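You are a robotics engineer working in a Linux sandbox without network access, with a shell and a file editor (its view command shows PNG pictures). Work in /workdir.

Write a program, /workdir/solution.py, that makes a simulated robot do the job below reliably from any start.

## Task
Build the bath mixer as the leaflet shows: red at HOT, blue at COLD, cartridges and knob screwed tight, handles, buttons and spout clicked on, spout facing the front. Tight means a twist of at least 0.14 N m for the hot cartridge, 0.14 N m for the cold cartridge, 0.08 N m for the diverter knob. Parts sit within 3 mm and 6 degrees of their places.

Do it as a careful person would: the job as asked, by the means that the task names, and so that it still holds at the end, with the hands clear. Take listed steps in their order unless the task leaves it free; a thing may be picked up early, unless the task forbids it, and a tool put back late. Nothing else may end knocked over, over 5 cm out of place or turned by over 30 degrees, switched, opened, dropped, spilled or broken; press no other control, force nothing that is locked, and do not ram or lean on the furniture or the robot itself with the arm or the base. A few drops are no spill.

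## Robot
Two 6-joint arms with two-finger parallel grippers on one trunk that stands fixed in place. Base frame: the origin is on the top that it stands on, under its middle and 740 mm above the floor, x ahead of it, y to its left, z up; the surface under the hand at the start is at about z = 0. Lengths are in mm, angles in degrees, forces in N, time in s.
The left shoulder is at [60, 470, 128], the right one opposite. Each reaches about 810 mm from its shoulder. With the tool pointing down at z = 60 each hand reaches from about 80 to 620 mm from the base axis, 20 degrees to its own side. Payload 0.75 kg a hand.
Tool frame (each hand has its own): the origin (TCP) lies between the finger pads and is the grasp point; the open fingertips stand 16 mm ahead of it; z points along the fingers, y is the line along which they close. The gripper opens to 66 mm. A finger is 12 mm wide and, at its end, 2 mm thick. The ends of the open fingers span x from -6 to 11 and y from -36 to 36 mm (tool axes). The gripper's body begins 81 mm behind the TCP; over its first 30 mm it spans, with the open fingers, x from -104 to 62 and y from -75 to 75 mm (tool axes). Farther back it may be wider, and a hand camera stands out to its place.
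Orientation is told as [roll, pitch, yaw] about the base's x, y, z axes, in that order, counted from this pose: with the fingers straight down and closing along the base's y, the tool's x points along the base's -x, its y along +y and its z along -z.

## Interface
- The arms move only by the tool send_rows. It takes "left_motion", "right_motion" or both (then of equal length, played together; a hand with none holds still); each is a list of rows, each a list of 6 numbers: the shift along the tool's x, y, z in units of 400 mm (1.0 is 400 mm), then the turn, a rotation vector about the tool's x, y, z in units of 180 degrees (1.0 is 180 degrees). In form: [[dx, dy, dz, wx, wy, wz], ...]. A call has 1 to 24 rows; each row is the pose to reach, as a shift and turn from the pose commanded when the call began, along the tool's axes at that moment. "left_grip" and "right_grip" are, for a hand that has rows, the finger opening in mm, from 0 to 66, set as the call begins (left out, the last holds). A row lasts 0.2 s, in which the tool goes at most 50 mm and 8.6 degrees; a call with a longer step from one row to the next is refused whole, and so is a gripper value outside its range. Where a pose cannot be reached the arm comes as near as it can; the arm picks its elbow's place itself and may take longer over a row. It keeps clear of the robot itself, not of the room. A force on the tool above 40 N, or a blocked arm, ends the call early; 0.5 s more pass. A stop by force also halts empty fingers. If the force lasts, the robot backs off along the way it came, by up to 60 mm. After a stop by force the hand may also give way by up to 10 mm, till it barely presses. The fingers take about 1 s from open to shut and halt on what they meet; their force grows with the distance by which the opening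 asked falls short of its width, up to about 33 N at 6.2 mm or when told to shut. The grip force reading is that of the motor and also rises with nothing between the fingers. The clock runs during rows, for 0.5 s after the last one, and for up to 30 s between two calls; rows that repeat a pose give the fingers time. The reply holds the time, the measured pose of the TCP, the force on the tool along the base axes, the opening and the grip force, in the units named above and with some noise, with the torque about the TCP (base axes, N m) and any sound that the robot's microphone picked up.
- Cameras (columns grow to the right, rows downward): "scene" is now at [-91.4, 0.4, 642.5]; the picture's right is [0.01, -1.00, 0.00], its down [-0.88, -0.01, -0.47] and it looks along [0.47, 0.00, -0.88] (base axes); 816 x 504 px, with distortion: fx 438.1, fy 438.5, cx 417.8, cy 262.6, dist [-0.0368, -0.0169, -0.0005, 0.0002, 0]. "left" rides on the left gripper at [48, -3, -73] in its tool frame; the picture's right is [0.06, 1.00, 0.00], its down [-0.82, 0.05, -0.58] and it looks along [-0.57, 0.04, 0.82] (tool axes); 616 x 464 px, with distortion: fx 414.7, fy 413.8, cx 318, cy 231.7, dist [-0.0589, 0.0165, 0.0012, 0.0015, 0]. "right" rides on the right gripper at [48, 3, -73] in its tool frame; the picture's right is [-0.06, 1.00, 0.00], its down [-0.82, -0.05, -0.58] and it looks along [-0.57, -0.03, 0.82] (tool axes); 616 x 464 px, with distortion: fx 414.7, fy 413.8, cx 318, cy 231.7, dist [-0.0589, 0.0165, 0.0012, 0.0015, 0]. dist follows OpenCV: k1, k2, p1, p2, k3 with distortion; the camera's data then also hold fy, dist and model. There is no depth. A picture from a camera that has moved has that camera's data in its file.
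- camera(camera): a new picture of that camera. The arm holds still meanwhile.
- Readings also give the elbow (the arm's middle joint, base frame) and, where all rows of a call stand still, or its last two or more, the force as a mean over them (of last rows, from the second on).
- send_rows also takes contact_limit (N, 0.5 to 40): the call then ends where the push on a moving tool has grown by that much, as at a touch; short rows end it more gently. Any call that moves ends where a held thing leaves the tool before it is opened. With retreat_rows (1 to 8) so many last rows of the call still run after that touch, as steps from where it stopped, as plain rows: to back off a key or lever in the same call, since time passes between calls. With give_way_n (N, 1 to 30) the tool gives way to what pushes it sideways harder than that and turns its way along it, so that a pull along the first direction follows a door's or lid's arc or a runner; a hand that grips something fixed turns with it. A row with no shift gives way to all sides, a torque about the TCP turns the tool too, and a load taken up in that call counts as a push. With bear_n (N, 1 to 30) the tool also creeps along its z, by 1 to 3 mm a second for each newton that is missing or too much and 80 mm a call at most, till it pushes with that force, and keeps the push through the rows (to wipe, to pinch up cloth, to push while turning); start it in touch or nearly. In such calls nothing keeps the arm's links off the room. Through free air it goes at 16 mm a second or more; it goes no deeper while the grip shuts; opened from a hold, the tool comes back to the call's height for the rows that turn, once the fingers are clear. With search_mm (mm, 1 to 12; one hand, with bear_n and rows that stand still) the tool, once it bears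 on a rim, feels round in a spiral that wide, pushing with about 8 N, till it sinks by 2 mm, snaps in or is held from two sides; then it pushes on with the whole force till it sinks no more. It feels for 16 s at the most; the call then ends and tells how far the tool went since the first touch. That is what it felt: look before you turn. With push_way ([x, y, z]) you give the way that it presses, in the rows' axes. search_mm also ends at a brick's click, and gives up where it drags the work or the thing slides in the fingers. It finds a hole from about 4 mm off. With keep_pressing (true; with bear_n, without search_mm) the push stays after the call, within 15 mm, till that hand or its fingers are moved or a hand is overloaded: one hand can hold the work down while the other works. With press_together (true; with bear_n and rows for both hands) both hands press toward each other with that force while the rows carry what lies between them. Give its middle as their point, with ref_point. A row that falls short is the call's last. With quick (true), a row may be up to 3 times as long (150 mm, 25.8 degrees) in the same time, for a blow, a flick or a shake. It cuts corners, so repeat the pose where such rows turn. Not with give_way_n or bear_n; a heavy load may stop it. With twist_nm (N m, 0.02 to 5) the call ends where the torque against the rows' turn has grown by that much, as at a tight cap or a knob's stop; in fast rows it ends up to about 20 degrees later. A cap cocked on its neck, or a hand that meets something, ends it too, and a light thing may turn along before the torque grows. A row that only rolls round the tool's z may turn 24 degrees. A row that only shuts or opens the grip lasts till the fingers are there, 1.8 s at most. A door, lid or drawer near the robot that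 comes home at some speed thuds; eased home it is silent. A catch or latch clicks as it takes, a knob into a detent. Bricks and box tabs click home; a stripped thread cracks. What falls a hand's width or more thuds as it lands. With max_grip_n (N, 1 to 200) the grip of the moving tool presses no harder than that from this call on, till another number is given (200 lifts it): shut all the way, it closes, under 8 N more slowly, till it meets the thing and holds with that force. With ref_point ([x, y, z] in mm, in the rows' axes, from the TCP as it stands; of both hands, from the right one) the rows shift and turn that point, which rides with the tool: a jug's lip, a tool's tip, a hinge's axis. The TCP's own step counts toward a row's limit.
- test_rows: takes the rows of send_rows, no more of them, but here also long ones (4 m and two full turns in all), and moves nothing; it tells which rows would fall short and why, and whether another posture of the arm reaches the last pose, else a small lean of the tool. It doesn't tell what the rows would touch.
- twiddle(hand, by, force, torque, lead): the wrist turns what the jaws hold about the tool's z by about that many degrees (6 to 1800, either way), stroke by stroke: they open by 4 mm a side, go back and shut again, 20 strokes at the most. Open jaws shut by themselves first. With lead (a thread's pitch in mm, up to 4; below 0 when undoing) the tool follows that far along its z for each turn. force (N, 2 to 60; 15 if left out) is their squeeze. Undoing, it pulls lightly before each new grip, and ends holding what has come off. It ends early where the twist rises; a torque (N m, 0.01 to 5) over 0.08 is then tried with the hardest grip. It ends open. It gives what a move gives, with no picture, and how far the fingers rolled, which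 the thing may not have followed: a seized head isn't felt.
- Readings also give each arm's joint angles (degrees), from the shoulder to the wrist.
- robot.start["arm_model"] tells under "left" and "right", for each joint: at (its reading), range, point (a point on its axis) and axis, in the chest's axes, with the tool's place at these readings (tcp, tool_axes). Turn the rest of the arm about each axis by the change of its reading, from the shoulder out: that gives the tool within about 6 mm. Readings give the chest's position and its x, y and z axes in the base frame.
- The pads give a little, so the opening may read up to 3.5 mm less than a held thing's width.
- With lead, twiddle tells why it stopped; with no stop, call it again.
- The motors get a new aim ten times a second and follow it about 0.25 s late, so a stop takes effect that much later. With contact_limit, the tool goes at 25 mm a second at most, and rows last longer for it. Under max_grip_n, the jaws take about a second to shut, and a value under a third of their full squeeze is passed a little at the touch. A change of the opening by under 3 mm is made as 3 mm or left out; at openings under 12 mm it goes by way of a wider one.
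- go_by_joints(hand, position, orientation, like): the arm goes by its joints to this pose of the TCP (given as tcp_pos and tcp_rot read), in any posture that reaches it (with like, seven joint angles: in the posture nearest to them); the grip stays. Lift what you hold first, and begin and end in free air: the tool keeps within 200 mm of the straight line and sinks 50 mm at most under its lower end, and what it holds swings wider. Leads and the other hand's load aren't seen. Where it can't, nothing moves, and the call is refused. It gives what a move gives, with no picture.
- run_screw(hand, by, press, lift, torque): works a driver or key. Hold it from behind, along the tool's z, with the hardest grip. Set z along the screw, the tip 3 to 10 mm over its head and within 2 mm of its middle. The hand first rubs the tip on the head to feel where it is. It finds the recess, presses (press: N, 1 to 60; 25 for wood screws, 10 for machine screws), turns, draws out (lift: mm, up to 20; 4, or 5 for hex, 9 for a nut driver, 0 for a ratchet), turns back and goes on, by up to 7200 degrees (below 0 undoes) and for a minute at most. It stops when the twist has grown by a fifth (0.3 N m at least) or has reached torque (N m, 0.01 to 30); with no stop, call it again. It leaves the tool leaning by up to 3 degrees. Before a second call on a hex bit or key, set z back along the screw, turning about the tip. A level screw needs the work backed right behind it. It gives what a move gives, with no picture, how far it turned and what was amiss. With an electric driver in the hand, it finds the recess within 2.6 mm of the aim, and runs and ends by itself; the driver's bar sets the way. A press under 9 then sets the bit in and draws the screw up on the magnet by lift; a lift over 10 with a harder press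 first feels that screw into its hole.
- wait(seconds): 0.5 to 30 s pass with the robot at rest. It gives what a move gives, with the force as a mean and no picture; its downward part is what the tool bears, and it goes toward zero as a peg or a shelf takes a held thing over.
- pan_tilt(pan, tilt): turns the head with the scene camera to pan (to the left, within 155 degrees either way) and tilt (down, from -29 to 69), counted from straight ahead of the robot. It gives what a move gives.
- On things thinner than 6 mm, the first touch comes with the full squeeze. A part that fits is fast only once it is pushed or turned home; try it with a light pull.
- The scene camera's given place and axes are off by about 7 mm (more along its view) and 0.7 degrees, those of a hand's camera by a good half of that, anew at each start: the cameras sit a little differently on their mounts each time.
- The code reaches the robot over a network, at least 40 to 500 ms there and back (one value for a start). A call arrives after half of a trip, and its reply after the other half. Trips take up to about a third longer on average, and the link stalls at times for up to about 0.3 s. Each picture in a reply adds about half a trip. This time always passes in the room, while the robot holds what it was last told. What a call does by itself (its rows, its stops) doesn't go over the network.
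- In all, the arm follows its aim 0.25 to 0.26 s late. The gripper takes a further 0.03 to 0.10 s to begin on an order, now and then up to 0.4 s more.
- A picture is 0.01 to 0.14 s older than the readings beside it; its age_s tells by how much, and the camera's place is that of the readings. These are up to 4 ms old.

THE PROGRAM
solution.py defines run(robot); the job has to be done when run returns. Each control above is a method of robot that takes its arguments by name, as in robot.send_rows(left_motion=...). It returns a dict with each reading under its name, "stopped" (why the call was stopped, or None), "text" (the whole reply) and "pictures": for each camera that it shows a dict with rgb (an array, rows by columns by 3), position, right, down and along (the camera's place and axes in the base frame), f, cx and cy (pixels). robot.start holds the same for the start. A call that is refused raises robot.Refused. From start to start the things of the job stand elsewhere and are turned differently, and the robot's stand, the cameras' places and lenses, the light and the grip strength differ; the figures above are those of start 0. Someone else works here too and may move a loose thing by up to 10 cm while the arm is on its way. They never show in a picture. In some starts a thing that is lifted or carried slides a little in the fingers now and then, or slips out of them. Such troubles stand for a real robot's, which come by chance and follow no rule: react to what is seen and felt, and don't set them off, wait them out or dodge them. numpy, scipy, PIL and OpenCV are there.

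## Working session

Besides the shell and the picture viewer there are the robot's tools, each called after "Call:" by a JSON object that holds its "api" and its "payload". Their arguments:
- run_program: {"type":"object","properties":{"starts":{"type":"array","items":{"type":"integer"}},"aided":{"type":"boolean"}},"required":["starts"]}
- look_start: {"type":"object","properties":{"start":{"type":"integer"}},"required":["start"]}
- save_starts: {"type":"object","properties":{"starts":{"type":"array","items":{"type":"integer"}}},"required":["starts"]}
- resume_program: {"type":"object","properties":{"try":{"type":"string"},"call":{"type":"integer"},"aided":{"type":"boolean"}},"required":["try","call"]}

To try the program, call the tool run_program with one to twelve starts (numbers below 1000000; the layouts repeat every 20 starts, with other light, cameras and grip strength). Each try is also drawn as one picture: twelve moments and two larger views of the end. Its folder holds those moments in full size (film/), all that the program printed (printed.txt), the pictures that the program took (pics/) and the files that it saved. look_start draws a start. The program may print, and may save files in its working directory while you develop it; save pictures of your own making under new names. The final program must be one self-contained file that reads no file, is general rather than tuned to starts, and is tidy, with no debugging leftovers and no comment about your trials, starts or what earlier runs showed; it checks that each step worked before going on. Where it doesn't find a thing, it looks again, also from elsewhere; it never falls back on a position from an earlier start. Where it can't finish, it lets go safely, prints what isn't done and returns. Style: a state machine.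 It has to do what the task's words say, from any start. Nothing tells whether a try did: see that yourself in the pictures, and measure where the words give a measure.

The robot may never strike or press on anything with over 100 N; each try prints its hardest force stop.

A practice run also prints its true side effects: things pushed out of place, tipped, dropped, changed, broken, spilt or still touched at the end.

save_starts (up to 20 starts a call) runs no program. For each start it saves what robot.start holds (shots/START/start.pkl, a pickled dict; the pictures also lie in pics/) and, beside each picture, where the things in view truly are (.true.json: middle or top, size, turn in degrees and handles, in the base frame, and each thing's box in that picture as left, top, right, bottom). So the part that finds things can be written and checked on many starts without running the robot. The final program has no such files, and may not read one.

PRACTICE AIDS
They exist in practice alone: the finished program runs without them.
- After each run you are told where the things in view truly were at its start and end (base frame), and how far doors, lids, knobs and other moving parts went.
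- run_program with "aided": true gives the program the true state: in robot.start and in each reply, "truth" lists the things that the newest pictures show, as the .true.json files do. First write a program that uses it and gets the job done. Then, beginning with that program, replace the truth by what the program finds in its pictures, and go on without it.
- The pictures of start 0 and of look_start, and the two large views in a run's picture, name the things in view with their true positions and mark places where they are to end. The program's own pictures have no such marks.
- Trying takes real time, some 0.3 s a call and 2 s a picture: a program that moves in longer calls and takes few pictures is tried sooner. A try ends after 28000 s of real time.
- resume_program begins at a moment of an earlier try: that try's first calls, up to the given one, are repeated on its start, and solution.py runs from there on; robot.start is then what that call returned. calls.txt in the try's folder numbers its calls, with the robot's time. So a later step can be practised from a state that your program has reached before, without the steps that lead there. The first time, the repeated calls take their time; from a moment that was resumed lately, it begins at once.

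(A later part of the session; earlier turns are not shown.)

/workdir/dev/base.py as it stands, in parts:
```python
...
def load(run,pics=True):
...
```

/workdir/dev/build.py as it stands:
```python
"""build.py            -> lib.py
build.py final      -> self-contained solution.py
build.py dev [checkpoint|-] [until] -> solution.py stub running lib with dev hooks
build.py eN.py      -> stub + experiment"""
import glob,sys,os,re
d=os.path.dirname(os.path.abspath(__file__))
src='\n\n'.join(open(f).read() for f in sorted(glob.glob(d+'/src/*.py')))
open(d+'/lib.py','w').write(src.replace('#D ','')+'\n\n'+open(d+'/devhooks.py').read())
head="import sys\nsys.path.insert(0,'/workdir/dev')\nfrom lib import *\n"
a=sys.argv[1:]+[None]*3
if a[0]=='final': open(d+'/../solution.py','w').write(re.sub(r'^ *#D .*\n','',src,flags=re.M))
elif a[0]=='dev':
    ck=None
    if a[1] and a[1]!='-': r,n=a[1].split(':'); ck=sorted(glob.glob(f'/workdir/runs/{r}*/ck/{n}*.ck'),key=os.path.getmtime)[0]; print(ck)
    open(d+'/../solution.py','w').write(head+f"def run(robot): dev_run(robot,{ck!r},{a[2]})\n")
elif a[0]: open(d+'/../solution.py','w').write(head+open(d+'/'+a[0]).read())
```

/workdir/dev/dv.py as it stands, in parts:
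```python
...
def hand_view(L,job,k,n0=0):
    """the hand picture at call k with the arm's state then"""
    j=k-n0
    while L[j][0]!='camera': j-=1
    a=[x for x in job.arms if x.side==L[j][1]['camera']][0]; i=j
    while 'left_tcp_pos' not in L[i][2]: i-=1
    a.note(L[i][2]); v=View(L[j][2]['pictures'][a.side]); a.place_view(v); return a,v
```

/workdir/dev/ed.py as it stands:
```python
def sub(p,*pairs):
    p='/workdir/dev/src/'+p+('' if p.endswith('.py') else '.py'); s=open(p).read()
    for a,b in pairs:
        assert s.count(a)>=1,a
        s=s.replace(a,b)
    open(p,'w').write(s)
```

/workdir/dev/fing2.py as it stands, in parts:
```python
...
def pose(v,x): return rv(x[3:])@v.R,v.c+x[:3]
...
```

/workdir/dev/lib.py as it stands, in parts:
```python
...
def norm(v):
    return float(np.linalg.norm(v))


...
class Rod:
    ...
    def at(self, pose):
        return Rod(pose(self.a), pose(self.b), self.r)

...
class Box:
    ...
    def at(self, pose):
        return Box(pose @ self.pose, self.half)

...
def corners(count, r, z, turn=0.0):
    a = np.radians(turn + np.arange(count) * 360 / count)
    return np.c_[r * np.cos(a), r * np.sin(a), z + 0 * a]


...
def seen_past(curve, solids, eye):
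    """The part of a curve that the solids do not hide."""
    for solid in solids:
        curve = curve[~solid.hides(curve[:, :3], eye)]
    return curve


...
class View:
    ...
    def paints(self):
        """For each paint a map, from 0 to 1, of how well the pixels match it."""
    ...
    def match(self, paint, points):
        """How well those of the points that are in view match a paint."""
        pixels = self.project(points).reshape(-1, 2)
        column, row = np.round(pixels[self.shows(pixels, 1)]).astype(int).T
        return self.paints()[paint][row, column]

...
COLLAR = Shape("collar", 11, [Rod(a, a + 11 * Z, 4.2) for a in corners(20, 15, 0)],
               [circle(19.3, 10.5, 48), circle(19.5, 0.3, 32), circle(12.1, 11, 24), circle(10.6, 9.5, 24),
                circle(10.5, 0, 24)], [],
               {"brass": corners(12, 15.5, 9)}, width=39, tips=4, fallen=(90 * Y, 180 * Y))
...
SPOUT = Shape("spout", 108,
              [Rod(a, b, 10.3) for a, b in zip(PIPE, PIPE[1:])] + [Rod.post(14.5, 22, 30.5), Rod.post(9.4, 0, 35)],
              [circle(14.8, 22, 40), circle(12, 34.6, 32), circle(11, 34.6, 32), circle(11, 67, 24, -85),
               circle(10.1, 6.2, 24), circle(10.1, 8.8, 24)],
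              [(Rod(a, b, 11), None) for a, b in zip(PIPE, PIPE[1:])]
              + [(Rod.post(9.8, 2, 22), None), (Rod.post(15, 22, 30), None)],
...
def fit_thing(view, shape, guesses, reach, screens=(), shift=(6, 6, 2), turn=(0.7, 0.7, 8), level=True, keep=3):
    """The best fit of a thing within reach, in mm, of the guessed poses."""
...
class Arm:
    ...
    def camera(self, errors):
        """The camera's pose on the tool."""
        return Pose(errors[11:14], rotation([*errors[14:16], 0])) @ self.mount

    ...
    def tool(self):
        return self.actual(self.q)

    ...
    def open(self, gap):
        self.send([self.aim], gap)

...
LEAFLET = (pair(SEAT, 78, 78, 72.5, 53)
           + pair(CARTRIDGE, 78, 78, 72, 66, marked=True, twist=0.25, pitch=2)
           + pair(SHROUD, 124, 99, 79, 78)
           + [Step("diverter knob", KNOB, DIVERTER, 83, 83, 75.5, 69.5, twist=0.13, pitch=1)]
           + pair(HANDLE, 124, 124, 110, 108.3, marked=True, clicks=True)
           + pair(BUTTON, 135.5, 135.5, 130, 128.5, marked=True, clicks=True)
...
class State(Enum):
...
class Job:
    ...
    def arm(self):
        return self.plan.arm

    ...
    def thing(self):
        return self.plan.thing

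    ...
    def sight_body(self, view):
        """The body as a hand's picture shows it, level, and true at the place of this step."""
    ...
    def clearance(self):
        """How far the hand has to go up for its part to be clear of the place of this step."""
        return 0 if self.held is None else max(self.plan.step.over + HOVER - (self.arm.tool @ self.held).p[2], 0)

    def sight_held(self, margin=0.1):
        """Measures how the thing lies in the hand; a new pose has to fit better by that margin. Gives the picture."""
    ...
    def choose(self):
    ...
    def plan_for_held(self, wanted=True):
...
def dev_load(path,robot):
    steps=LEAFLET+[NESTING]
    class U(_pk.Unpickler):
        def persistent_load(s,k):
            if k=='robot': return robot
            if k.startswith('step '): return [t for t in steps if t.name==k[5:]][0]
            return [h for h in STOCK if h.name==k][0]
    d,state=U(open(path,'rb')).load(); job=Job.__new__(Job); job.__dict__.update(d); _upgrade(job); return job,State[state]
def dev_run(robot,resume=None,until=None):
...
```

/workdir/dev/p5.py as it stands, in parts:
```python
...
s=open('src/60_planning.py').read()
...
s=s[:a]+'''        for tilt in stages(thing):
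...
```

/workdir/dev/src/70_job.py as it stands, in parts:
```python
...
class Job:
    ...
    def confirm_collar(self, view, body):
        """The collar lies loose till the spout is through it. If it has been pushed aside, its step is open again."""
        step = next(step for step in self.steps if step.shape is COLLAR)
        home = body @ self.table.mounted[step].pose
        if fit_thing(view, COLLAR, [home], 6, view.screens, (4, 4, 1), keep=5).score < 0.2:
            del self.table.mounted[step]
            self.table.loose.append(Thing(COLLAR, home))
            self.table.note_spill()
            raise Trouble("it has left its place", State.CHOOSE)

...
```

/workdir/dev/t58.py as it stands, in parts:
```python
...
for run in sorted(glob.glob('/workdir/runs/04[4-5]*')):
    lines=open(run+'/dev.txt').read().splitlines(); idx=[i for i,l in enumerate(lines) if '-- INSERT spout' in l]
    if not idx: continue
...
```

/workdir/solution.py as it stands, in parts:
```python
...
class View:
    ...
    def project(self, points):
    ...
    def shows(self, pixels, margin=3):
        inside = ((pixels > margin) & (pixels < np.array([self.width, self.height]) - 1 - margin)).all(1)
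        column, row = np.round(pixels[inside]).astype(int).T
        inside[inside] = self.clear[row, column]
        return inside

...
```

```bash
cd /workdir/dev; export OMP_NUM_THREADS=1; grep -l "left its place" ../runs/*/printed.txt; cat > t99.py <<'E'
"""collar scores under the held spout"""
from hv import *
out=[]
for run in sorted(glob.glob('/workdir/runs/0[56]*/')):
    if not os.path.exists(run+'dev.txt'): continue
    ls=[l.split() for l in open(run+'dev.txt') if '-- INSERT spout' in l]
    if not ls: continue
    try: L=load(run.rstrip('/'))
    except Exception as e: continue
    n0=int(open(run+'dev.txt').readline().split()[0])
    for l in ls[:3]:
        k=int(l[0])
        try:
            job=dev_load(run+'ck/%d_INSERT.ck'%k,None)[0]
            j=k-n0+1
            while L[j][0]!='camera': j+=1
            a,v=hand_view(L,job,j+n0,n0)
        except Exception as e: print('skip',run,k,repr(e)[:50]); continue
        v.screens=SPOUT.at(a.tool@job.held)
        try: body=job.sight_body(v)
        except Exception as e: print('nobody',run,k); continue
        step=next(s for s in LEAFLET if s.shape is COLLAR); home=body@job.table.mounted[step].pose
        t=fit_thing(v,COLLAR,[home],6,v.screens,(4,4,1),keep=5)
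        ring=np.vstack([corners(48,r,11) for r in (13.5,15.5,17.5)])
        m=v.match('brass',seen_past(home(ring),v.screens,v.eye)); m0=v.match('brass',seen_past(t.pose(COLLAR.paints['brass']),v.screens,v.eye))
        print(run.split('/')[-2],k,'clr %.0f score %.2f sup %.2f fitsup %.2f n %d paint %d %.2f | ring %d %.2f off %.1f'%(job.clearance(),t.score,t.support,t.fit.support,t.fit.count,len(m0),m0.mean(),len(m),m.mean(),norm((t.pose.p-home.p)[:2])))
E
python3 t99.py 2>&1 | sort -k6 -n | head -50
```

```text
../runs/066_start363/printed.txt
057_start225 836 clr 0 score 0.26 sup 0.39 fitsup 0.90 n 30 paint 3 0.67 | ring 21 0.61 off 0.8
059_start245 814 clr 0 score 0.40 sup 0.40 fitsup 0.78 n 36 paint 4 1.00 | ring 46 0.75 off 0.5
059_start245 780 clr 2 score 0.42 sup 0.42 fitsup 0.55 n 53 paint 5 1.00 | ring 53 0.96 off 2.3
056_start1025 871 clr 1 score 0.46 sup 0.46 fitsup 0.62 n 52 paint 6 1.00 | ring 58 0.92 off 2.0
059_start314 745 clr 2 score 0.50 sup 0.58 fitsup 0.58 n 69 paint 7 0.86 | ring 78 0.90 off 0.3
064_start348 782 clr 1 score 0.51 sup 0.62 fitsup 0.68 n 62 paint 6 0.83 | ring 77 0.81 off 1.7
057_start201 806 clr 2 score 0.59 sup 0.59 fitsup 0.59 n 70 paint 6 1.00 | ring 77 0.84 off 1.4
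064_start340 746 clr 0 score 0.60 sup 0.75 fitsup 0.82 n 62 paint 7 0.79 | ring 74 0.88 off 0.2
059_start311 823 clr 0 score 0.62 sup 0.77 fitsup 0.77 n 74 paint 8 0.80 | ring 85 0.95 off 0.4
064_start344 728 clr 1 score 0.62 sup 0.62 fitsup 0.64 n 66 paint 6 1.00 | ring 78 0.91 off 0.7
057_start205 767 clr 1 score 0.63 sup 0.63 fitsup 0.75 n 57 paint 5 1.00 | ring 63 0.98 off 1.5
057_start210 789 clr 1 score 0.63 sup 0.65 fitsup 0.78 n 58 paint 6 0.96 | ring 75 0.92 off 2.2
057_start203 745 clr 0 score 0.65 sup 0.73 fitsup 0.77 n 65 paint 7 0.89 | ring 78 0.93 off 0.4
064_start345 809 clr 3 score 0.65 sup 0.74 fitsup 0.75 n 69 paint 7 0.89 | ring 66 0.98 off 2.4
056_start1025 828 clr 3 score 0.66 sup 0.66 fitsup 0.81 n 57 paint 5 1.00 | ring 67 0.99 off 1.2
059_start302 772 clr 3 score 0.67 sup 0.79 fitsup 0.79 n 71 paint 7 0.86 | ring 81 0.92 off 0.9
064_start342 780 clr 3 score 0.67 sup 0.67 fitsup 0.75 n 60 paint 6 1.00 | ring 70 0.92 off 1.6
055_start1020 741 clr 0 score 0.68 sup 0.68 fitsup 0.75 n 63 paint 6 1.00 | ring 68 0.95 off 1.8
059_start304 725 clr 1 score 0.68 sup 0.68 fitsup 0.74 n 62 paint 6 1.00 | ring 73 0.95 off 0.2
057_start219 777 clr 2 score 0.70 sup 0.70 fitsup 0.83 n 58 paint 6 1.00 | ring 71 0.98 off 0.1
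059_start309 768 clr 2 score 0.70 sup 0.70 fitsup 0.71 n 68 paint 6 1.00 | ring 75 0.98 off 1.1
064_start350 794 clr 0 score 0.70 sup 0.70 fitsup 0.81 n 59 paint 6 1.00 | ring 69 1.00 off 0.8
057_start221 853 clr 3 score 0.71 sup 0.71 fitsup 0.71 n 75 paint 7 1.00 | ring 83 0.91 off 1.4
059_start312 779 clr 2 score 0.71 sup 0.83 fitsup 0.85 n 66 paint 7 0.86 | ring 74 0.93 off 2.5
059_start300 748 clr 0 score 0.72 sup 0.73 fitsup 0.79 n 63 paint 6 0.99 | ring 73 0.94 off 0.3
064_start348 819 clr 0 score 0.72 sup 0.72 fitsup 0.84 n 58 paint 6 1.00 | ring 73 0.98 off 1.6
055_start1004 745 clr 1 score 0.73 sup 0.73 fitsup 0.76 n 66 paint 7 1.00 | ring 74 0.99 off 1.1
055_start114 722 clr 1 score 0.73 sup 0.73 fitsup 0.77 n 65 paint 6 1.00 | ring 73 0.92 off 2.6
057_start218 784 clr 0 score 0.73 sup 0.73 fitsup 0.76 n 66 paint 6 1.00 | ring 78 0.97 off 0.2
059_start301 819 clr 3 score 0.73 sup 0.73 fitsup 0.73 n 73 paint 7 1.00 | ring 78 0.95 off 2.4
064_start316 785 clr 0 score 0.73 sup 0.73 fitsup 0.75 n 67 paint 7 1.00 | ring 75 0.99 off 0.1
059_start313 695 clr 2 score 0.74 sup 0.74 fitsup 0.74 n 72 paint 7 1.00 | ring 81 1.00 off 0.7
064_start343 709 clr 5 score 0.74 sup 0.74 fitsup 0.76 n 66 paint 6 1.00 | ring 78 0.94 off 0.3
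059_start306 766 clr 1 score 0.75 sup 0.75 fitsup 0.75 n 68 paint 6 1.00 | ring 76 0.95 off 0.9
064_start341 845 clr 3 score 0.76 sup 0.76 fitsup 0.76 n 71 paint 7 1.00 | ring 81 0.99 off 0.5
057_start208 824 clr 0 score 0.78 sup 0.78 fitsup 0.78 n 77 paint 7 1.00 | ring 87 0.91 off 2.2
055_start1041 819 clr 3 score 0.79 sup 0.79 fitsup 0.81 n 67 paint 7 1.00 | ring 78 1.00 off 0.2
055_start1047 820 clr 0 score 0.79 sup 0.79 fitsup 0.79 n 72 paint 7 1.00 | ring 80 0.98 off 0.9
064_start326 730 clr 0 score 0.79 sup 0.81 fitsup 0.86 n 64 paint 7 0.98 | ring 78 0.99 off 1.2
055_start1060 702 clr 1 score 0.80 sup 0.80 fitsup 0.80 n 79 paint 7 1.00 | ring 83 1.00 off 0.9
057_start211 850 clr 0 score 0.83 sup 0.83 fitsup 0.83 n 72 paint 7 1.00 | ring 78 0.99 off 0.7
059_start307 813 clr 0 score 0.83 sup 0.83 fitsup 0.86 n 65 paint 7 1.00 | ring 74 0.96 off 1.2
055_start1021 908 clr 1 score 0.84 sup 0.84 fitsup 0.84 n 76 paint 8 1.00 | ring 83 1.00 off 1.7
055_start1036 856 clr 1 score 0.84 sup 0.84 fitsup 0.90 n 63 paint 6 1.00 | ring 78 0.97 off 1.5
057_start207 739 clr 0 score 0.84 sup 0.84 fitsup 0.84 n 69 paint 7 1.00 | ring 82 0.99 off 0.6
057_start208 812 clr 0 score 0.84 sup 0.84 fitsup 0.84 n 77 paint 7 1.00 | ring 86 0.96 off 2.4
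064_start347 861 clr 6 score 0.84 sup 0.84 fitsup 0.84 n 68 paint 6 1.00 | ring 78 0.91 off 1.5
055_start1021 896 clr 2 score 0.86 sup 0.86 fitsup 0.86 n 72 paint 7 1.00 | ring 78 1.00 off 2.0
055_start1087 731 clr 0 score 0.89 sup 0.89 fitsup 0.91 n 67 paint 6 1.00 | ring 77 0.99 off 0.9
064_start349 776 clr 3 score 0.90 sup 0.90 fitsup 0.90 n 69 paint 7 1.00 | ring 78 1.00 off 0.8
```

View /workdir/runs/066_start363/pics/841_right.png

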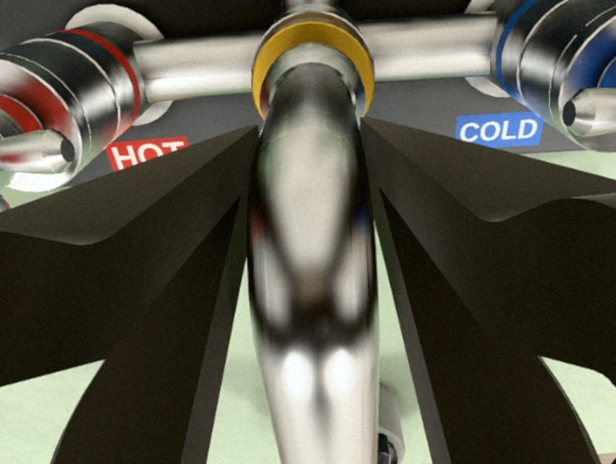

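```bash
cd /workdir/dev; cat > /tmp/p.py <<'E'
from ed import sub
sub('70_job',('''        if fit_thing(view, COLLAR, [home], 6, view.screens, (4, 4, 1), keep=5).score < 0.2:
''','''        shown = view.shows(view.project(seen_past(home(COLLAR.paints["brass"]), view.screens, view.eye)))
        if shown.sum() > 4 and fit_thing(view, COLLAR, [home], 6, view.screens, (4, 4, 1), keep=5).score < 0.2:
'''))
E
PYTHONPATH=. python3 /tmp/p.py; python3 build.py dev; cat ../solution.py; grep -n "#D" src/70_job.py; sed -n 780,826p ../runs/066_start363/calls.txt | tr '\n' ';'
```

```text
import sys
sys.path.insert(0,'/workdir/dev')
from lib import *
def run(robot): dev_run(robot,None,None)
66:            #D state = dev_state(self, state)
118:                #D dev_reply(arm)
139:            #D dev('head', fit.pose.p, fit.pose.yaw, fit.support, fit.count)
154:            #D dev('body', fit.pose(at) - body(at), wrap(fit.pose.yaw - body.yaw), fit.support, fit.count)
179:            #D dev('held', seen.pose.p - self.held.p, rotation_vector(seen.pose.R @ self.held.R.T), seen.support, kept.support, seen.score, seen.redness, arm.gap)
198:        #D dev('uncover', max(shifts, key=in_sight), max(map(in_sight, shifts)))
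282:        #D dev('at grasp', (tool.inv() @ arm.tool).p)
292:        #D dev('grip', arm.gap, arm.reply[arm.side + '_gripper_force'])
343:            #D dev('press', push, arm.tool.p - (self.plan.target @ self.plan.grip).p, arm.reply[arm.side + '_wrist_force'], arm.gap, arm.sounds)
388:                #D dev('calibrate', fit.pose.p - body.p, fit.support, fit.count, arm.mount_support)
403:            #D dev_table(self)
419:                #D dev_table(self)
446:                #D dev_plan(self)
462:        #D dev_plan(self)
477:            #D dev_table(self)
549:        #D dev('nested', spout.p - target.p, spout.tilt)
577:            #D dev('inserted', arm.tool.p - tool.p, short, arm.sounds)
603:            #D dev('stroke', left, arm.twist, arm.tool.p - (self.plan.target @ self.plan.grip).p, arm.gap, arm.reply['stopped'] and 'stopped')
623:            #D dev('tighten', arm.q[5], arm.twist, wanted, arm.gap, arm.sounds)
654:        #D dev('check', seen and seen.pose.p - home.p, seen and wrap(seen.pose.yaw - body.yaw, shape.period or 1), seen and seen.support, seen and seen.score, seen and seen.redness, self.fast)
710:    #D dev('seat', cocked, standing.support, edge)
780 1295.5 s send_rows;781 1297.1 s send_rows;782 1297.2 s camera;783 1303.7 s send_rows;784 1307.6 s send_rows;785 1309.4 s send_rows;786 1309.5 s camera;787 1312.9 s send_rows;788 1313.0 s camera;789 1317.0 s send_rows;790 1318.3 s send_rows;791 1319.9 s send_rows;792 1321.1 s send_rows;793 1321.3 s camera;794 1324.2 s send_rows;795 1325.3 s send_rows;796 1325.5 s camera;797 1328.7 s send_rows;798 1328.8 s camera;799 1332.2 s send_rows;800 1333.3 s send_rows;801 1334.5 s send_rows;802 1335.7 s send_rows;803 1336.8 s send_rows;804 1337.8 s send_rows;805 1339.1 s send_rows;806 1340.4 s send_rows;807 1341.7 s send_rows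;808 1342.9 s send_rows;809 1344.0 s send_rows;810 1345.0 s send_rows;811 1346.0 s send_rows;812 1347.1 s send_rows;813 1348.3 s send_rows;814 1349.8 s send_rows;815 1351.0 s send_rows;816 1352.1 s send_rows;817 1352.2 s camera;818 1355.3 s send_rows;819 1356.4 s send_rows;820 1358.4 s send_rows;821 1366.4 s send_rows;822 1371.9 s send_rows;823 1374.7 s send_rows;824 1375.8 s send_rows;825 1378.7 s send_rows;826 1378.8 s camera;
```

Call:
{"api": "run_program", "payload": {"starts": [363]}}

```text
start 363: the program ran to its end; ended at 1310 s after 791 calls; force stops 0; side effects: none; picture: runs/067_start363/film.png
truly, at the start (base frame, mm): valve seat middle [279.0, 541.0, 6.0], turned -140.0 degrees; valve shroud middle [563.0, 231.0, 14.0], turned -9.0 degrees; valve seat middle [139.0, -9.0, 6.0], turned 147.0 degrees; valve shroud middle [234.0, 350.0, 14.0], turned 127.0 degrees; spout collar middle [185.0, -162.0, 6.0], turned 178.0 degrees; hot cartridge middle [397.0, 417.0, 35.0], turned -91.0 degrees; hot cross handle middle [303.0, 245.0, 14.0], turned -79.0 degrees; hot index button middle [395.0, 312.0, 20.0], turned -91.0 degrees; cold cartridge middle [396.0, 362.0, 35.0], turned -91.0 degrees; cold cross handle middle [104.0, 180.0, 14.0], turned -84.0 degrees; cold index button middle [394.0, 267.0, 20.0], turned -91.0 degrees; bath spout middle [331.0, -281.0, 62.0], turned -79.0 degrees; diverter knob middle [85.0, -318.0, 15.0], turned 81.0 degrees; spout block middle [333.0, -280.0, 36.0], turned -79.0 degrees; cartridge block middle [395.0, 342.0, 9.0], turned -91.0 degrees; mixer leaflet middle [545.0, -91.0, 133.0], turned -84.0 degrees
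truly, at the end (base frame, mm): valve shroud middle [307.0, -90.0, 92.0], turned -72.0 degrees; valve shroud middle [308.0, 91.0, 92.0], turned 86.0 degrees; spout collar middle [307.0, 1.0, 84.0], turned 157.0 degrees; hot cross handle middle [308.0, 90.0, 122.0], turned -90.0 degrees; hot index button middle [308.0, 90.0, 137.0], turned -132.0 degrees; cold cross handle middle [308.0, -90.0, 122.0], turned -179.0 degrees; cold index button middle [308.0, -90.0, 137.0], turned -167.0 degrees; bath spout middle [266.0, -1.0, 123.0], turned -89.0 degrees; diverter knob middle [363.0, 0.0, 85.0], turned 179.0 degrees
hot valve seat: mounted
cold valve seat: mounted
hot cartridge: mounted
cold cartridge: the part slipped out of the hand
cold cartridge: mounted
hot shroud: mounted
cold shroud: mounted
diverter knob: mounted
hot handle: mounted
cold handle: mounted
hot button: mounted
cold button: mounted
collar: mounted
spout: mounted
The mixer is built.
```

```bash
cd /workdir/dev; cat > e68.py <<'E'
import lib
def run(robot):
    n=[0]
    def insert(self):
        self.sight_held()
        self.plan_for_held(wanted=False)
        return State.CARRY
    leave=Job.leave; choose=Job.choose
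    def left(self,pose):
        leave(self,pose); n[0]+=1; self.thing.moves=0; self.troubles=0
        r=self.robot.camera(camera=self.arm.side)
        print('nested',n[0],[(t['centre'],t.get('turn')) for t in r.get('truth') or [] if t['name']=='bath spout'])
    Job.insert=insert; Job.leave=left
    Job.choose=lambda self: State.END if n[0]>=3 else choose(self)
    lib.MOST_TROUBLES=8
    dev_run(robot,None,slice(12,13))
E
python3 build.py e68.py
```

```text
(no output)
```

Call:
{"api": "run_program", "payload": {"starts": [363,360,352,351,370,364], "aided": true}}

```text
start 363: the program ran to its end; ended at 562 s after 261 calls; force stops 0; side effects: none; picture: runs/068_start363/film.png
truly, at the start (base frame, mm): valve seat middle [279.0, 541.0, 6.0], turned -140.0 degrees; valve shroud middle [563.0, 231.0, 14.0], turned -9.0 degrees; valve seat middle [139.0, -9.0, 6.0], turned 147.0 degrees; valve shroud middle [234.0, 350.0, 14.0], turned 127.0 degrees; spout collar middle [185.0, -162.0, 6.0], turned 178.0 degrees; hot cartridge middle [397.0, 417.0, 35.0], turned -91.0 degrees; hot cross handle middle [303.0, 245.0, 14.0], turned -79.0 degrees; hot index button middle [395.0, 312.0, 20.0], turned -91.0 degrees; cold cartridge middle [396.0, 362.0, 35.0], turned -91.0 degrees; cold cross handle middle [104.0, 180.0, 14.0], turned -84.0 degrees; cold index button middle [394.0, 267.0, 20.0], turned -91.0 degrees; bath spout middle [331.0, -281.0, 62.0], turned -79.0 degrees; diverter knob middle [85.0, -318.0, 15.0], turned 81.0 degrees; spout block middle [333.0, -280.0, 36.0], turned -79.0 degrees; cartridge block middle [395.0, 342.0, 9.0], turned -91.0 degrees; mixer leaflet middle [545.0, -91.0, 133.0], turned -84.0 degrees
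truly, at the end (base frame, mm): valve seat middle [279.0, 541.0, 6.0], turned -140.0 degrees; valve shroud middle [563.0, 231.0, 14.0], turned -9.0 degrees; valve seat middle [139.0, -9.0, 6.0], turned 147.0 degrees; valve shroud middle [234.0, 350.0, 14.0], turned 127.0 degrees; spout collar middle [185.0, -162.0, 6.0], turned 178.0 degrees; hot cartridge middle [397.0, 417.0, 35.0], turned -91.0 degrees; hot cross handle middle [303.0, 245.0, 14.0], turned -79.0 degrees; hot index button middle [395.0, 312.0, 20.0], turned -91.0 degrees; cold cartridge middle [396.0, 362.0, 35.0], turned -91.0 degrees; cold cross handle middle [104.0, 180.0, 14.0], turned -84.0 degrees; cold index button middle [394.0, 267.0, 20.0], turned -91.0 degrees; bath spout middle [327.0, -280.0, 62.0], turned -78.0 degrees; diverter knob middle [85.0, -318.0, 15.0], turned 81.0 degrees; spout block middle [329.0, -280.0, 36.0], turned -79.0 degrees; mixer leaflet middle [545.0, -91.0, 133.0], turned -84.0 degrees; bath mixer body middle [320.0, 0.0, 42.0], turned -90.0 degrees
spout: the block is not where it was
spout: the block is not where it was
spout: the block is not where it was
spout: the block is not where it was
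spout: the block is not where it was
spout: the block is not where it was
spout: the block is not where it was
spout: the block is not where it was
spout: the block is not where it was
nested 1 [([330.0, -280.0, 62.0], None)]
spout: no place for the part in the hand
nested 2 [([329.0, -280.0, 62.0], None)]
nested 3 [([327.0, -280.0, 62.0], None)]
Not done: spout

start 360: the program ran to its end; ended at 260 s after 132 calls; force stops 0; side effects: none; picture: runs/068_start360/film.png
truly, at the start (base frame, mm): valve seat middle [215.0, 263.0, 6.0], turned 162.0 degrees; valve shroud middle [194.0, 44.0, 14.0], turned 112.0 degrees; valve seat middle [307.0, 92.0, 6.0], turned -126.0 degrees; valve shroud middle [171.0, -77.0, 14.0], turned 25.0 degrees; spout collar middle [205.0, -167.0, 6.0], turned 15.0 degrees; hot cartridge middle [308.0, 306.0, 35.0], turned -97.0 degrees; hot cross handle middle [128.0, 258.0, 14.0], turned -54.0 degrees; hot index button middle [295.0, 202.0, 20.0], turned -97.0 degrees; cold cartridge middle [301.0, 252.0, 35.0], turned -97.0 degrees; cold cross handle middle [175.0, 145.0, 14.0], turned -108.0 degrees; cold index button middle [289.0, 158.0, 20.0], turned -97.0 degrees; bath spout middle [325.0, -335.0, 62.0], turned -108.0 degrees; diverter knob middle [219.0, -390.0, 15.0], turned -146.0 degrees; cartridge block middle [298.0, 232.0, 9.0], turned -97.0 degrees; bath mixer body middle [320.0, -100.0, 42.0], turned -90.0 degrees; spout block middle [327.0, -336.0, 36.0], turned -108.0 degrees
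truly, at the end (base frame, mm): valve seat middle [215.0, 263.0, 6.0], turned 162.0 degrees; valve shroud middle [194.0, 44.0, 14.0], turned 112.0 degrees; valve seat middle [307.0, 92.0, 6.0], turned -126.0 degrees; valve shroud middle [171.0, -77.0, 14.0], turned 25.0 degrees; spout collar middle [205.0, -167.0, 6.0], turned 15.0 degrees; hot cartridge middle [308.0, 306.0, 35.0], turned -97.0 degrees; hot cross handle middle [128.0, 258.0, 14.0], turned -54.0 degrees; hot index button middle [295.0, 202.0, 20.0], turned -97.0 degrees; cold cartridge middle [301.0, 252.0, 35.0], turned -97.0 degrees; cold cross handle middle [175.0, 145.0, 14.0], turned -108.0 degrees; cold index button middle [289.0, 158.0, 20.0], turned -97.0 degrees; bath spout middle [325.0, -333.0, 62.0], turned -108.0 degrees; diverter knob middle [219.0, -390.0, 15.0], turned -146.0 degrees; spout block middle [327.0, -334.0, 36.0], turned -107.0 degrees; bath mixer body middle [320.0, -100.0, 42.0], turned -90.0 degrees; mixer leaflet middle [620.0, -199.0, 133.0], turned -82.0 degrees
nested 1 [([325.0, -333.0, 62.0], None)]
nested 2 [([325.0, -334.0, 62.0], None)]
nested 3 [([325.0, -333.0, 62.0], None)]
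Not done: spout

start 352: the program ran to its end; ended at 240 s after 134 calls; force stops 0; side effects: none; picture: runs/068_start352/film.png
truly, at the start (base frame, mm): valve seat middle [129.0, 184.0, 6.0], turned -86.0 degrees; valve shroud middle [272.0, 388.0, 14.0], turned 173.0 degrees; valve seat middle [499.0, 115.0, 6.0], turned -178.0 degrees; valve shroud middle [456.0, 171.0, 14.0], turned 164.0 degrees; spout collar middle [142.0, -194.0, 6.0], turned -121.0 degrees; hot cartridge middle [364.0, 318.0, 35.0], turned -100.0 degrees; hot cross handle middle [174.0, 336.0, 14.0], turned -54.0 degrees; hot index button middle [345.0, 214.0, 20.0], turned -100.0 degrees; cold cartridge middle [354.0, 264.0, 35.0], turned -100.0 degrees; cold cross handle middle [199.0, 138.0, 14.0], turned -99.0 degrees; cold index button middle [337.0, 170.0, 20.0], turned -100.0 degrees; bath spout middle [412.0, -338.0, 62.0], turned -126.0 degrees; diverter knob middle [132.0, -337.0, 15.0], turned 4.0 degrees; bath mixer body middle [370.0, -50.0, 42.0], turned -90.0 degrees; cartridge block middle [351.0, 244.0, 9.0], turned -100.0 degrees; spout block middle [414.0, -339.0, 36.0], turned -126.0 degrees
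truly, at the end (base frame, mm): valve seat middle [129.0, 184.0, 6.0], turned -86.0 degrees; valve shroud middle [272.0, 388.0, 14.0], turned 173.0 degrees; valve seat middle [499.0, 115.0, 6.0], turned -178.0 degrees; valve shroud middle [456.0, 171.0, 14.0], turned 164.0 degrees; spout collar middle [142.0, -194.0, 6.0], turned -121.0 degrees; hot cartridge middle [364.0, 318.0, 35.0], turned -100.0 degrees; hot cross handle middle [174.0, 336.0, 14.0], turned -54.0 degrees; hot index button middle [345.0, 214.0, 20.0], turned -100.0 degrees; cold cartridge middle [354.0, 264.0, 35.0], turned -100.0 degrees; cold cross handle middle [199.0, 138.0, 14.0], turned -99.0 degrees; cold index button middle [337.0, 170.0, 20.0], turned -100.0 degrees; bath spout middle [411.0, -338.0, 62.0], turned -127.0 degrees; diverter knob middle [132.0, -337.0, 15.0], turned 4.0 degrees; spout block middle [412.0, -340.0, 36.0], turned -127.0 degrees; mixer leaflet middle [675.0, -183.0, 133.0], turned -79.0 degrees; bath mixer body middle [370.0, -50.0, 42.0], turned -90.0 degrees
nested 1 [([411.0, -338.0, 62.0], None)]
nested 2 [([413.0, -338.0, 62.0], None)]
nested 3 [([411.0, -338.0, 62.0], None)]
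Not done: spout

start 351: the program ran to its end; ended at 283 s after 151 calls; force stops 0; side effects: none; picture: runs/068_start351/film.png
truly, at the start (base frame, mm): valve seat middle [381.0, 367.0, 6.0], turned -34.0 degrees; valve shroud middle [275.0, 249.0, 14.0], turned -118.0 degrees; valve seat middle [190.0, -87.0, 6.0], turned 152.0 degrees; valve shroud middle [515.0, -68.0, 14.0], turned -165.0 degrees; spout collar middle [196.0, -142.0, 6.0], turned 118.0 degrees; hot cartridge middle [420.0, 265.0, 35.0], turned -60.0 degrees; hot cross handle middle [197.0, 240.0, 14.0], turned 96.0 degrees; hot index button middle [472.0, 174.0, 20.0], turned -60.0 degrees; cold cartridge middle [447.0, 217.0, 35.0], turned -60.0 degrees; cold cross handle middle [315.0, 134.0, 14.0], turned -94.0 degrees; cold index button middle [495.0, 135.0, 20.0], turned -60.0 degrees; bath spout middle [480.0, -428.0, 62.0], turned -90.0 degrees; diverter knob middle [364.0, -429.0, 15.0], turned -71.0 degrees; bath mixer body middle [370.0, -150.0, 42.0], turned -90.0 degrees; cartridge block middle [457.0, 200.0, 9.0], turned -60.0 degrees; spout block middle [482.0, -428.0, 36.0], turned -90.0 degrees
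truly, at the end (base frame, mm): valve seat middle [381.0, 367.0, 6.0], turned -34.0 degrees; valve shroud middle [275.0, 249.0, 14.0], turned -118.0 degrees; valve seat middle [190.0, -87.0, 6.0], turned 152.0 degrees; valve shroud middle [515.0, -68.0, 14.0], turned -165.0 degrees; spout collar middle [196.0, -142.0, 6.0], turned 118.0 degrees; hot cartridge middle [420.0, 265.0, 35.0], turned -60.0 degrees; hot cross handle middle [197.0, 240.0, 14.0], turned 96.0 degrees; hot index button middle [472.0, 174.0, 20.0], turned -60.0 degrees; cold cartridge middle [447.0, 217.0, 35.0], turned -60.0 degrees; cold cross handle middle [315.0, 134.0, 14.0], turned -94.0 degrees; cold index button middle [495.0, 135.0, 20.0], turned -60.0 degrees; bath spout middle [563.0, -442.0, 57.0], turned 75.0 degrees; diverter knob middle [364.0, -429.0, 15.0], turned -71.0 degrees; spout block middle [477.0, -428.0, 36.0], turned -90.0 degrees; mixer leaflet middle [695.0, -282.0, 133.0], turned -93.0 degrees; bath mixer body middle [370.0, -150.0, 42.0], turned -90.0 degrees
nested 1 [([478.0, -428.0, 62.0], None)]
nested 2 [([476.0, -429.0, 62.0], None)]
nested 3 [([563.0, -442.0, 57.0], None)]
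Not done: spout

start 370: the program ran to its end; ended at 641 s after 201 calls; force stops 0; side effects: none; picture: runs/068_start370/film.png
truly, at the start (base frame, mm): valve seat middle [297.0, 469.0, 6.0], turned 129.0 degrees; valve shroud middle [170.0, 33.0, 14.0], turned -132.0 degrees; valve seat middle [261.0, 389.0, 6.0], turned 58.0 degrees; valve shroud middle [499.0, 13.0, 14.0], turned 67.0 degrees; spout collar middle [195.0, -80.0, 6.0], turned -96.0 degrees; hot cartridge middle [509.0, 414.0, 35.0], turned -116.0 degrees; hot cross handle middle [168.0, 261.0, 14.0], turned -128.0 degrees; hot index button middle [462.0, 320.0, 20.0], turned -116.0 degrees; cold cartridge middle [484.0, 365.0, 35.0], turned -116.0 degrees; cold cross handle middle [348.0, 296.0, 14.0], turned -63.0 degrees; cold index button middle [442.0, 279.0, 20.0], turned -116.0 degrees; bath spout middle [419.0, -311.0, 62.0], turned -119.0 degrees; diverter knob middle [155.0, -161.0, 15.0], turned 72.0 degrees; spout block middle [420.0, -312.0, 36.0], turned -119.0 degrees; cartridge block middle [475.0, 347.0, 9.0], turned -116.0 degrees; bath mixer body middle [370.0, 0.0, 42.0], turned -90.0 degrees
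truly, at the end (base frame, mm): valve seat middle [297.0, 469.0, 6.0], turned 129.0 degrees; valve shroud middle [170.0, 33.0, 14.0], turned -132.0 degrees; valve seat middle [261.0, 389.0, 6.0], turned 58.0 degrees; valve shroud middle [499.0, 13.0, 14.0], turned 67.0 degrees; spout collar middle [195.0, -80.0, 6.0], turned -96.0 degrees; hot cartridge middle [509.0, 414.0, 35.0], turned -116.0 degrees; hot cross handle middle [168.0, 261.0, 14.0], turned -128.0 degrees; hot index button middle [462.0, 320.0, 20.0], turned -116.0 degrees; cold cartridge middle [484.0, 365.0, 35.0], turned -116.0 degrees; cold cross handle middle [348.0, 296.0, 14.0], turned -63.0 degrees; cold index button middle [442.0, 279.0, 20.0], turned -116.0 degrees; bath spout middle [402.0, -321.0, 58.0], turned -85.0 degrees; diverter knob middle [155.0, -161.0, 15.0], turned 72.0 degrees
nested 1 [([417.0, -311.0, 62.0], None)]
nested 2 [([402.0, -321.0, 58.0], None)]
spout: the part is not as it was seen
spout: the part is not in sight
spout: the part is not in sight
Not done: spout

start 364: the program ran to its end; ended at 261 s after 136 calls; force stops 0; side effects: none; picture: runs/068_start364/film.png
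truly, at the start (base frame, mm): valve seat middle [447.0, 425.0, 6.0], turned -85.0 degrees; valve shroud middle [212.0, 1.0, 14.0], turned 176.0 degrees; valve seat middle [537.0, 38.0, 6.0], turned 73.0 degrees; valve shroud middle [513.0, 139.0, 14.0], turned -95.0 degrees; spout collar middle [251.0, -297.0, 6.0], turned 80.0 degrees; hot cartridge middle [428.0, 342.0, 35.0], turned -91.0 degrees; hot cross handle middle [149.0, 175.0, 14.0], turned -76.0 degrees; hot index button middle [425.0, 237.0, 20.0], turned -91.0 degrees; cold cartridge middle [427.0, 287.0, 35.0], turned -91.0 degrees; cold cross handle middle [341.0, 193.0, 14.0], turned -77.0 degrees; cold index button middle [424.0, 192.0, 20.0], turned -91.0 degrees; bath spout middle [431.0, -335.0, 62.0], turned -77.0 degrees; diverter knob middle [346.0, -450.0, 15.0], turned 1.0 degrees; bath mixer body middle [370.0, -50.0, 42.0], turned -90.0 degrees; cartridge block middle [426.0, 267.0, 9.0], turned -91.0 degrees; spout block middle [433.0, -334.0, 36.0], turned -77.0 degrees
truly, at the end (base frame, mm): valve seat middle [447.0, 425.0, 6.0], turned -85.0 degrees; valve shroud middle [212.0, 1.0, 14.0], turned 176.0 degrees; valve seat middle [537.0, 38.0, 6.0], turned 73.0 degrees; valve shroud middle [513.0, 139.0, 14.0], turned -95.0 degrees; spout collar middle [251.0, -297.0, 6.0], turned 80.0 degrees; hot cartridge middle [428.0, 342.0, 35.0], turned -91.0 degrees; hot cross handle middle [149.0, 175.0, 14.0], turned -76.0 degrees; hot index button middle [425.0, 237.0, 20.0], turned -91.0 degrees; cold cartridge middle [427.0, 287.0, 35.0], turned -91.0 degrees; cold cross handle middle [341.0, 193.0, 14.0], turned -77.0 degrees; cold index button middle [424.0, 192.0, 20.0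], turned -91.0 degrees; bath spout middle [430.0, -337.0, 62.0], turned -74.0 degrees; diverter knob middle [346.0, -450.0, 15.0], turned 1.0 degrees; spout block middle [431.0, -335.0, 36.0], turned -77.0 degrees; bath mixer body middle [370.0, -50.0, 42.0], turned -90.0 degrees; mixer leaflet middle [685.0, -85.0, 133.0], turned -84.0 degrees
nested 1 [([431.0, -336.0, 62.0], None)]
nested 2 [([431.0, -338.0, 62.0], None)]
nested 3 [([430.0, -337.0, 62.0], None)]
Not done: spout
```

```bash
cd /workdir/runs; for s in 363; do grep -n -A12 "NEST" 068_start$s/dev.txt | grep -v "head\|table" | cut -c1-170 | head -40; done; echo; grep "nested\|plan\|PRINT" 068_start370/dev.txt 068_start351/dev.txt | cut -c1-230; grep -h " nested \[" 068_*/dev.txt 05*/dev.txt 064*/dev.txt | cut -c1-60
```

```text
32:43 -- NEST spout t 109.2
33-44 held [-0.0 0.0 0.0] [-0.1 -0.1 1.6] 0.62 0.60 0.19 0.00 21.1
34-44 held [-0.1 -0.2 -0.2] [0.2 -0.3 4.9] 0.63 0.60 0.20 0.00 21.1
35-44 uncover [-4.9 -0.9 10.0] 0.55
36-46 held [0.3 -0.1 -0.2] [0.1 0.4 3.4] 0.65 0.65 0.20 0.00 21.1
37-46 held [0.4 -0.1 1.7] [0.0 1.2 -0.0] 0.63 0.65 0.20 0.00 21.1
38-46 seen [-0.4 -1.1 0.2] -0.37 0.27 0.27 0.00
39-46 lies 0.11 0.54
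40-46 PRINT spout: the block is not where it was
41-46 -- SEARCH spout t 111.9
44-51 -- CHOOSE spout t 126.7
--
52:57 -- NEST spout t 148.7
53-58 held [1.4 0.1 -1.3] [-0.1 1.6 3.3] 0.65 0.55 0.20 0.00 21.1
54-58 held [0.5 -0.0 0.5] [0.0 1.0 -1.9] 0.66 0.65 0.21 0.00 21.1
55-58 uncover [-4.9 -0.8 10.0] 0.55
56-60 held [0.2 0.0 0.2] [-0.1 0.4 -2.2] 0.71 0.64 0.22 0.00 21.1
57-60 held [0.2 0.0 0.2] [-0.1 0.4 -2.2] 0.71 0.64 0.22 0.00 21.1
58-60 seen [-2.3 2.5 0.5] 0.39 0.27 0.27 0.00
59-60 lies 0.31 0.54
60-60 PRINT spout: the block is not where it was
61-60 -- SEARCH spout t 151.3
64-65 -- CHOOSE spout t 166.0
--
72:71 -- NEST spout t 187.8
73-72 held [1.3 0.0 -1.1] [-0.0 1.6 0.1] 0.74 0.54 0.23 0.00 21.1
74-72 uncover [-4.9 -0.8 10.0] 0.50
75-74 held [0.1 -0.0 -0.1] [-0.0 0.1 -0.1] 0.71 0.69 0.23 0.00 21.1
76-74 held [0.3 -0.1 1.7] [0.0 1.1 -0.0] 0.72 0.69 0.22 0.00 21.1
77-74 seen [-2.2 2.7 0.6] 0.20 0.24 0.24 0.00
78-74 lies 0.31 0.49
79-74 PRINT spout: the block is not where it was
80-74 -- SEARCH spout t 189.3
83-79 -- CHOOSE spout t 204.1
84-79 plan right spout 8.5 [368.3 -287.9 5.6] [307.5 -15.9 68.5] [32.0 10.0 111.0 -1.0 61.0 -159.0] [62.0 39.0 52.0 -1.0 92.0 -119.0] lean 0.30 tilt 0.62 0.00
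--
91:85 -- NEST spout t 225.7
92-86 held [3.5 -0.4 0.4] [0.6 5.4 -0.2] 0.77 0.57 0.28 0.00 21.1
93-86 uncover [0.0 0.0 10.0] 0.42
94-88 held [0.7 -0.2 0.7] [0.3 1.5 0.0] 0.84 0.80 0.32 0.00 21.1

068_start370/dev.txt:21 plan right spout 11.0 [451.0 -321.5 3.7] [349.5 7.8 68.5] [21.0 18.0 100.0 -2.0 62.0 -128.0] [59.0 44.0 42.0 -2.0 93.0 -120.0] lean 2.00 tilt 0.71 0.00
068_start370/dev.txt:26 plan right spout 11.0 [453.3 -321.3 4.1] [349.5 7.8 68.5] [21.0 17.0 101.0 -3.0 60.0 -127.0] [59.0 44.0 42.0 -2.0 93.0 -120.0] lean 2.00 tilt 1.22 0.00
068_start370/dev.txt:41 plan right spout into its block 1.82 [452.5 -321.8 5.6] [452.1 -322.0 6.8] [22.0 16.0 101.0 -4.0 60.0 -126.0] [21.0 17.0 100.0 -3.0 61.0 -127.0] lean 2.53 tilt 1.37 0.00
068_start370/dev.txt:65 nested [-0.3 -0.0 -0.8] 0.25
068_start370/dev.txt:69 plan right spout 11.0 [450.8 -321.7 6.0] [349.5 7.8 68.5] [21.0 17.0 100.0 -2.0 61.0 -127.0] [59.0 44.0 42.0 -2.0 93.0 -120.0] lean 2.00 tilt 0.00 0.00
068_start370/dev.txt:72 plan right spout 11.0 [451.8 -320.9 5.9] [349.5 7.8 68.5] [22.0 16.0 102.0 -4.0 59.0 -126.0] [59.0 44.0 42.0 -2.0 93.0 -120.0] lean 2.00 tilt 1.71 0.00
068_start370/dev.txt:87 plan right spout into its block 1.81 [450.8 -321.9 5.5] [450.8 -321.5 6.8] [22.0 16.0 102.0 -4.0 59.0 -126.0] [21.0 17.0 100.0 -3.0 61.0 -127.0] lean 2.77 tilt 1.63 0.00
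068_start370/dev.txt:107 nested [0.4 -0.1 -0.3] 0.30
068_start370/dev.txt:111 plan right spout 11.0 [449.9 -321.6 6.2] [349.5 7.8 68.5] [21.0 17.0 100.0 -2.0 61.0 -127.0] [59.0 44.0 42.0 -2.0 93.0 -120.0] lean 2.00 tilt 0.00 0.00
068_start370/dev.txt:114 PRINT spout: the part is not as it was seen
068_start370/dev.txt:157 PRINT spout: the part is not in sight
068_start370/dev.txt:199 PRINT spout: the part is not in sight
068_start370/dev.txt:201 PRINT Not done: spout
068_start351/dev.txt:22 plan right spout 15.4 [528.7 -435.8 3.2] [362.4 -155.2 68.5] [6.0 27.0 85.0 -2.0 70.0 -167.0] [48.0 18.0 86.0 -1.0 77.0 -125.0] lean 0.00 tilt 0.32 0.00
068_start351/dev.txt:26 plan right spout 15.2 [525.8 -431.7 5.9] [362.4 -155.2 68.5] [6.0 26.0 86.0 -1.0 70.0 -167.0] [48.0 18.0 86.0 -1.0 77.0 -125.0] lean 0.00 tilt 0.39 0.00
068_start351/dev.txt:39 plan right spout into its block 7.1 [526.1 -432.0 6.0] [526.1 -432.2 7.2] [5.0 27.0 84.0 0.0 72.0 -168.0] [6.0 27.0 83.0 -0.0 73.0 -168.0] lean 2.13 tilt 0.46 0.00
068_start351/dev.txt:60 nested [0.4 -1.0 -0.3] 0.07
068_start351/dev.txt:64 plan right spout 14.6 [524.6 -432.9 6.3] [362.4 -155.2 68.5] [6.0 26.0 86.0 -1.0 69.0 -166.0] [48.0 18.0 86.0 -1.0 77.0 -125.0] lean 0.00 tilt 0.00 0.00
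068_start351/dev.txt:67 plan right spout 15.1 [524.2 -431.7 5.8] [362.4 -155.2 68.5] [6.0 25.0 87.0 -1.0 69.0 -167.0] [48.0 18.0 86.0 -1.0 77.0 -125.0] lean 0.00 tilt 0.54 0.00
068_start351/dev.txt:79 plan right spout into its block 8.2 [524.5 -432.6 6.1] [524.9 -432.8 7.2] [6.0 27.0 84.0 -1.0 72.0 -169.0] [6.0 27.0 83.0 -1.0 73.0 -169.0] lean 2.31 tilt 0.41 0.00
068_start351/dev.txt:101 nested [-0.8 0.6 0.1] 0.09
068_start351/dev.txt:105 plan right spout 14.4 [523.0 -433.2 6.3] [362.4 -155.2 68.5] [6.0 25.0 86.0 -1.0 69.0 -166.0] [48.0 18.0 86.0 -1.0 77.0 -125.0] lean 0.00 tilt 0.00 0.00
068_start351/dev.txt:108 plan right spout 15.5 [522.1 -431.5 5.8] [362.4 -155.2 68.5] [6.0 25.0 87.0 -1.0 69.0 167.0] [48.0 17.0 87.0 -1.0 77.0 -149.0] lean 0.00 tilt 0.44 0.00
068_start351/dev.txt:128 plan right spout into its block 16.1 [522.1 -432.1 6.1] [522.4 -432.7 7.4] [6.0 26.0 86.0 -2.0 70.0 168.0] [6.0 25.0 87.0 -1.0 67.0 4.0] lean 1.98 tilt 0.97 0.00
068_start351/dev.txt:147 nested [0.7 -0.5 -1.8] 0.16
068_start351/dev.txt:151 PRINT Not done: spout
60 nested [0.4 -1.0 -0.3] 0.07
101 nested [-0.8 0.6 0.1] 0.09
147 nested [0.7 -0.5 -1.8] 0.16
58 nested [-0.2 0.5 -1.0] 0.20
93 nested [0.1 -0.6 -2.9] 0.11
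130 nested [0.4 0.1 0.4] 0.22
57 nested [0.7 0.6 -0.6] 0.19
92 nested [-0.2 -0.3 -1.1] 2.87
128 nested [1.0 -0.0 -0.9] 0.09
213 nested [-0.3 1.0 -0.3] 0.09
257 nested [-0.9 0.5 -0.5] 0.21
56 nested [0.4 0.0 -0.5] 0.13
94 nested [0.7 -1.1 -0.8] 0.24
132 nested [1.0 0.2 -0.9] 0.40
65 nested [-0.3 -0.0 -0.8] 0.25
107 nested [0.4 -0.1 -0.3] 0.30
767 nested [1.1 1.9 0.2] 0.10
809 nested [-0.9 0.1 0.2] 0.15
854 nested [-0.3 1.0 -0.8] 0.13
788 nested [0.2 0.5 0.3] 0.20
746 nested [-1.6 0.4 -0.7] 0.11
721 nested [0.0 -0.8 -0.8] 0.22
835 nested [0.6 0.2 1.7] 0.63
817 nested [-0.4 -0.9 -0.1] 0.32
757 nested [-1.4 -0.6 0.6] 0.13
797 nested [-1.4 0.7 -0.2] 0.29
799 nested [-1.0 -0.4 -1.2] 0.18
792 nested [1.0 -1.3 -0.2] 0.26
825 nested [0.6 1.6 -0.2] 0.19
790 nested [0.2 -1.0 -0.7] 0.13
841 nested [1.1 0.9 0.7] 0.31
802 nested [-0.7 -0.6 -1.3] 0.22
```

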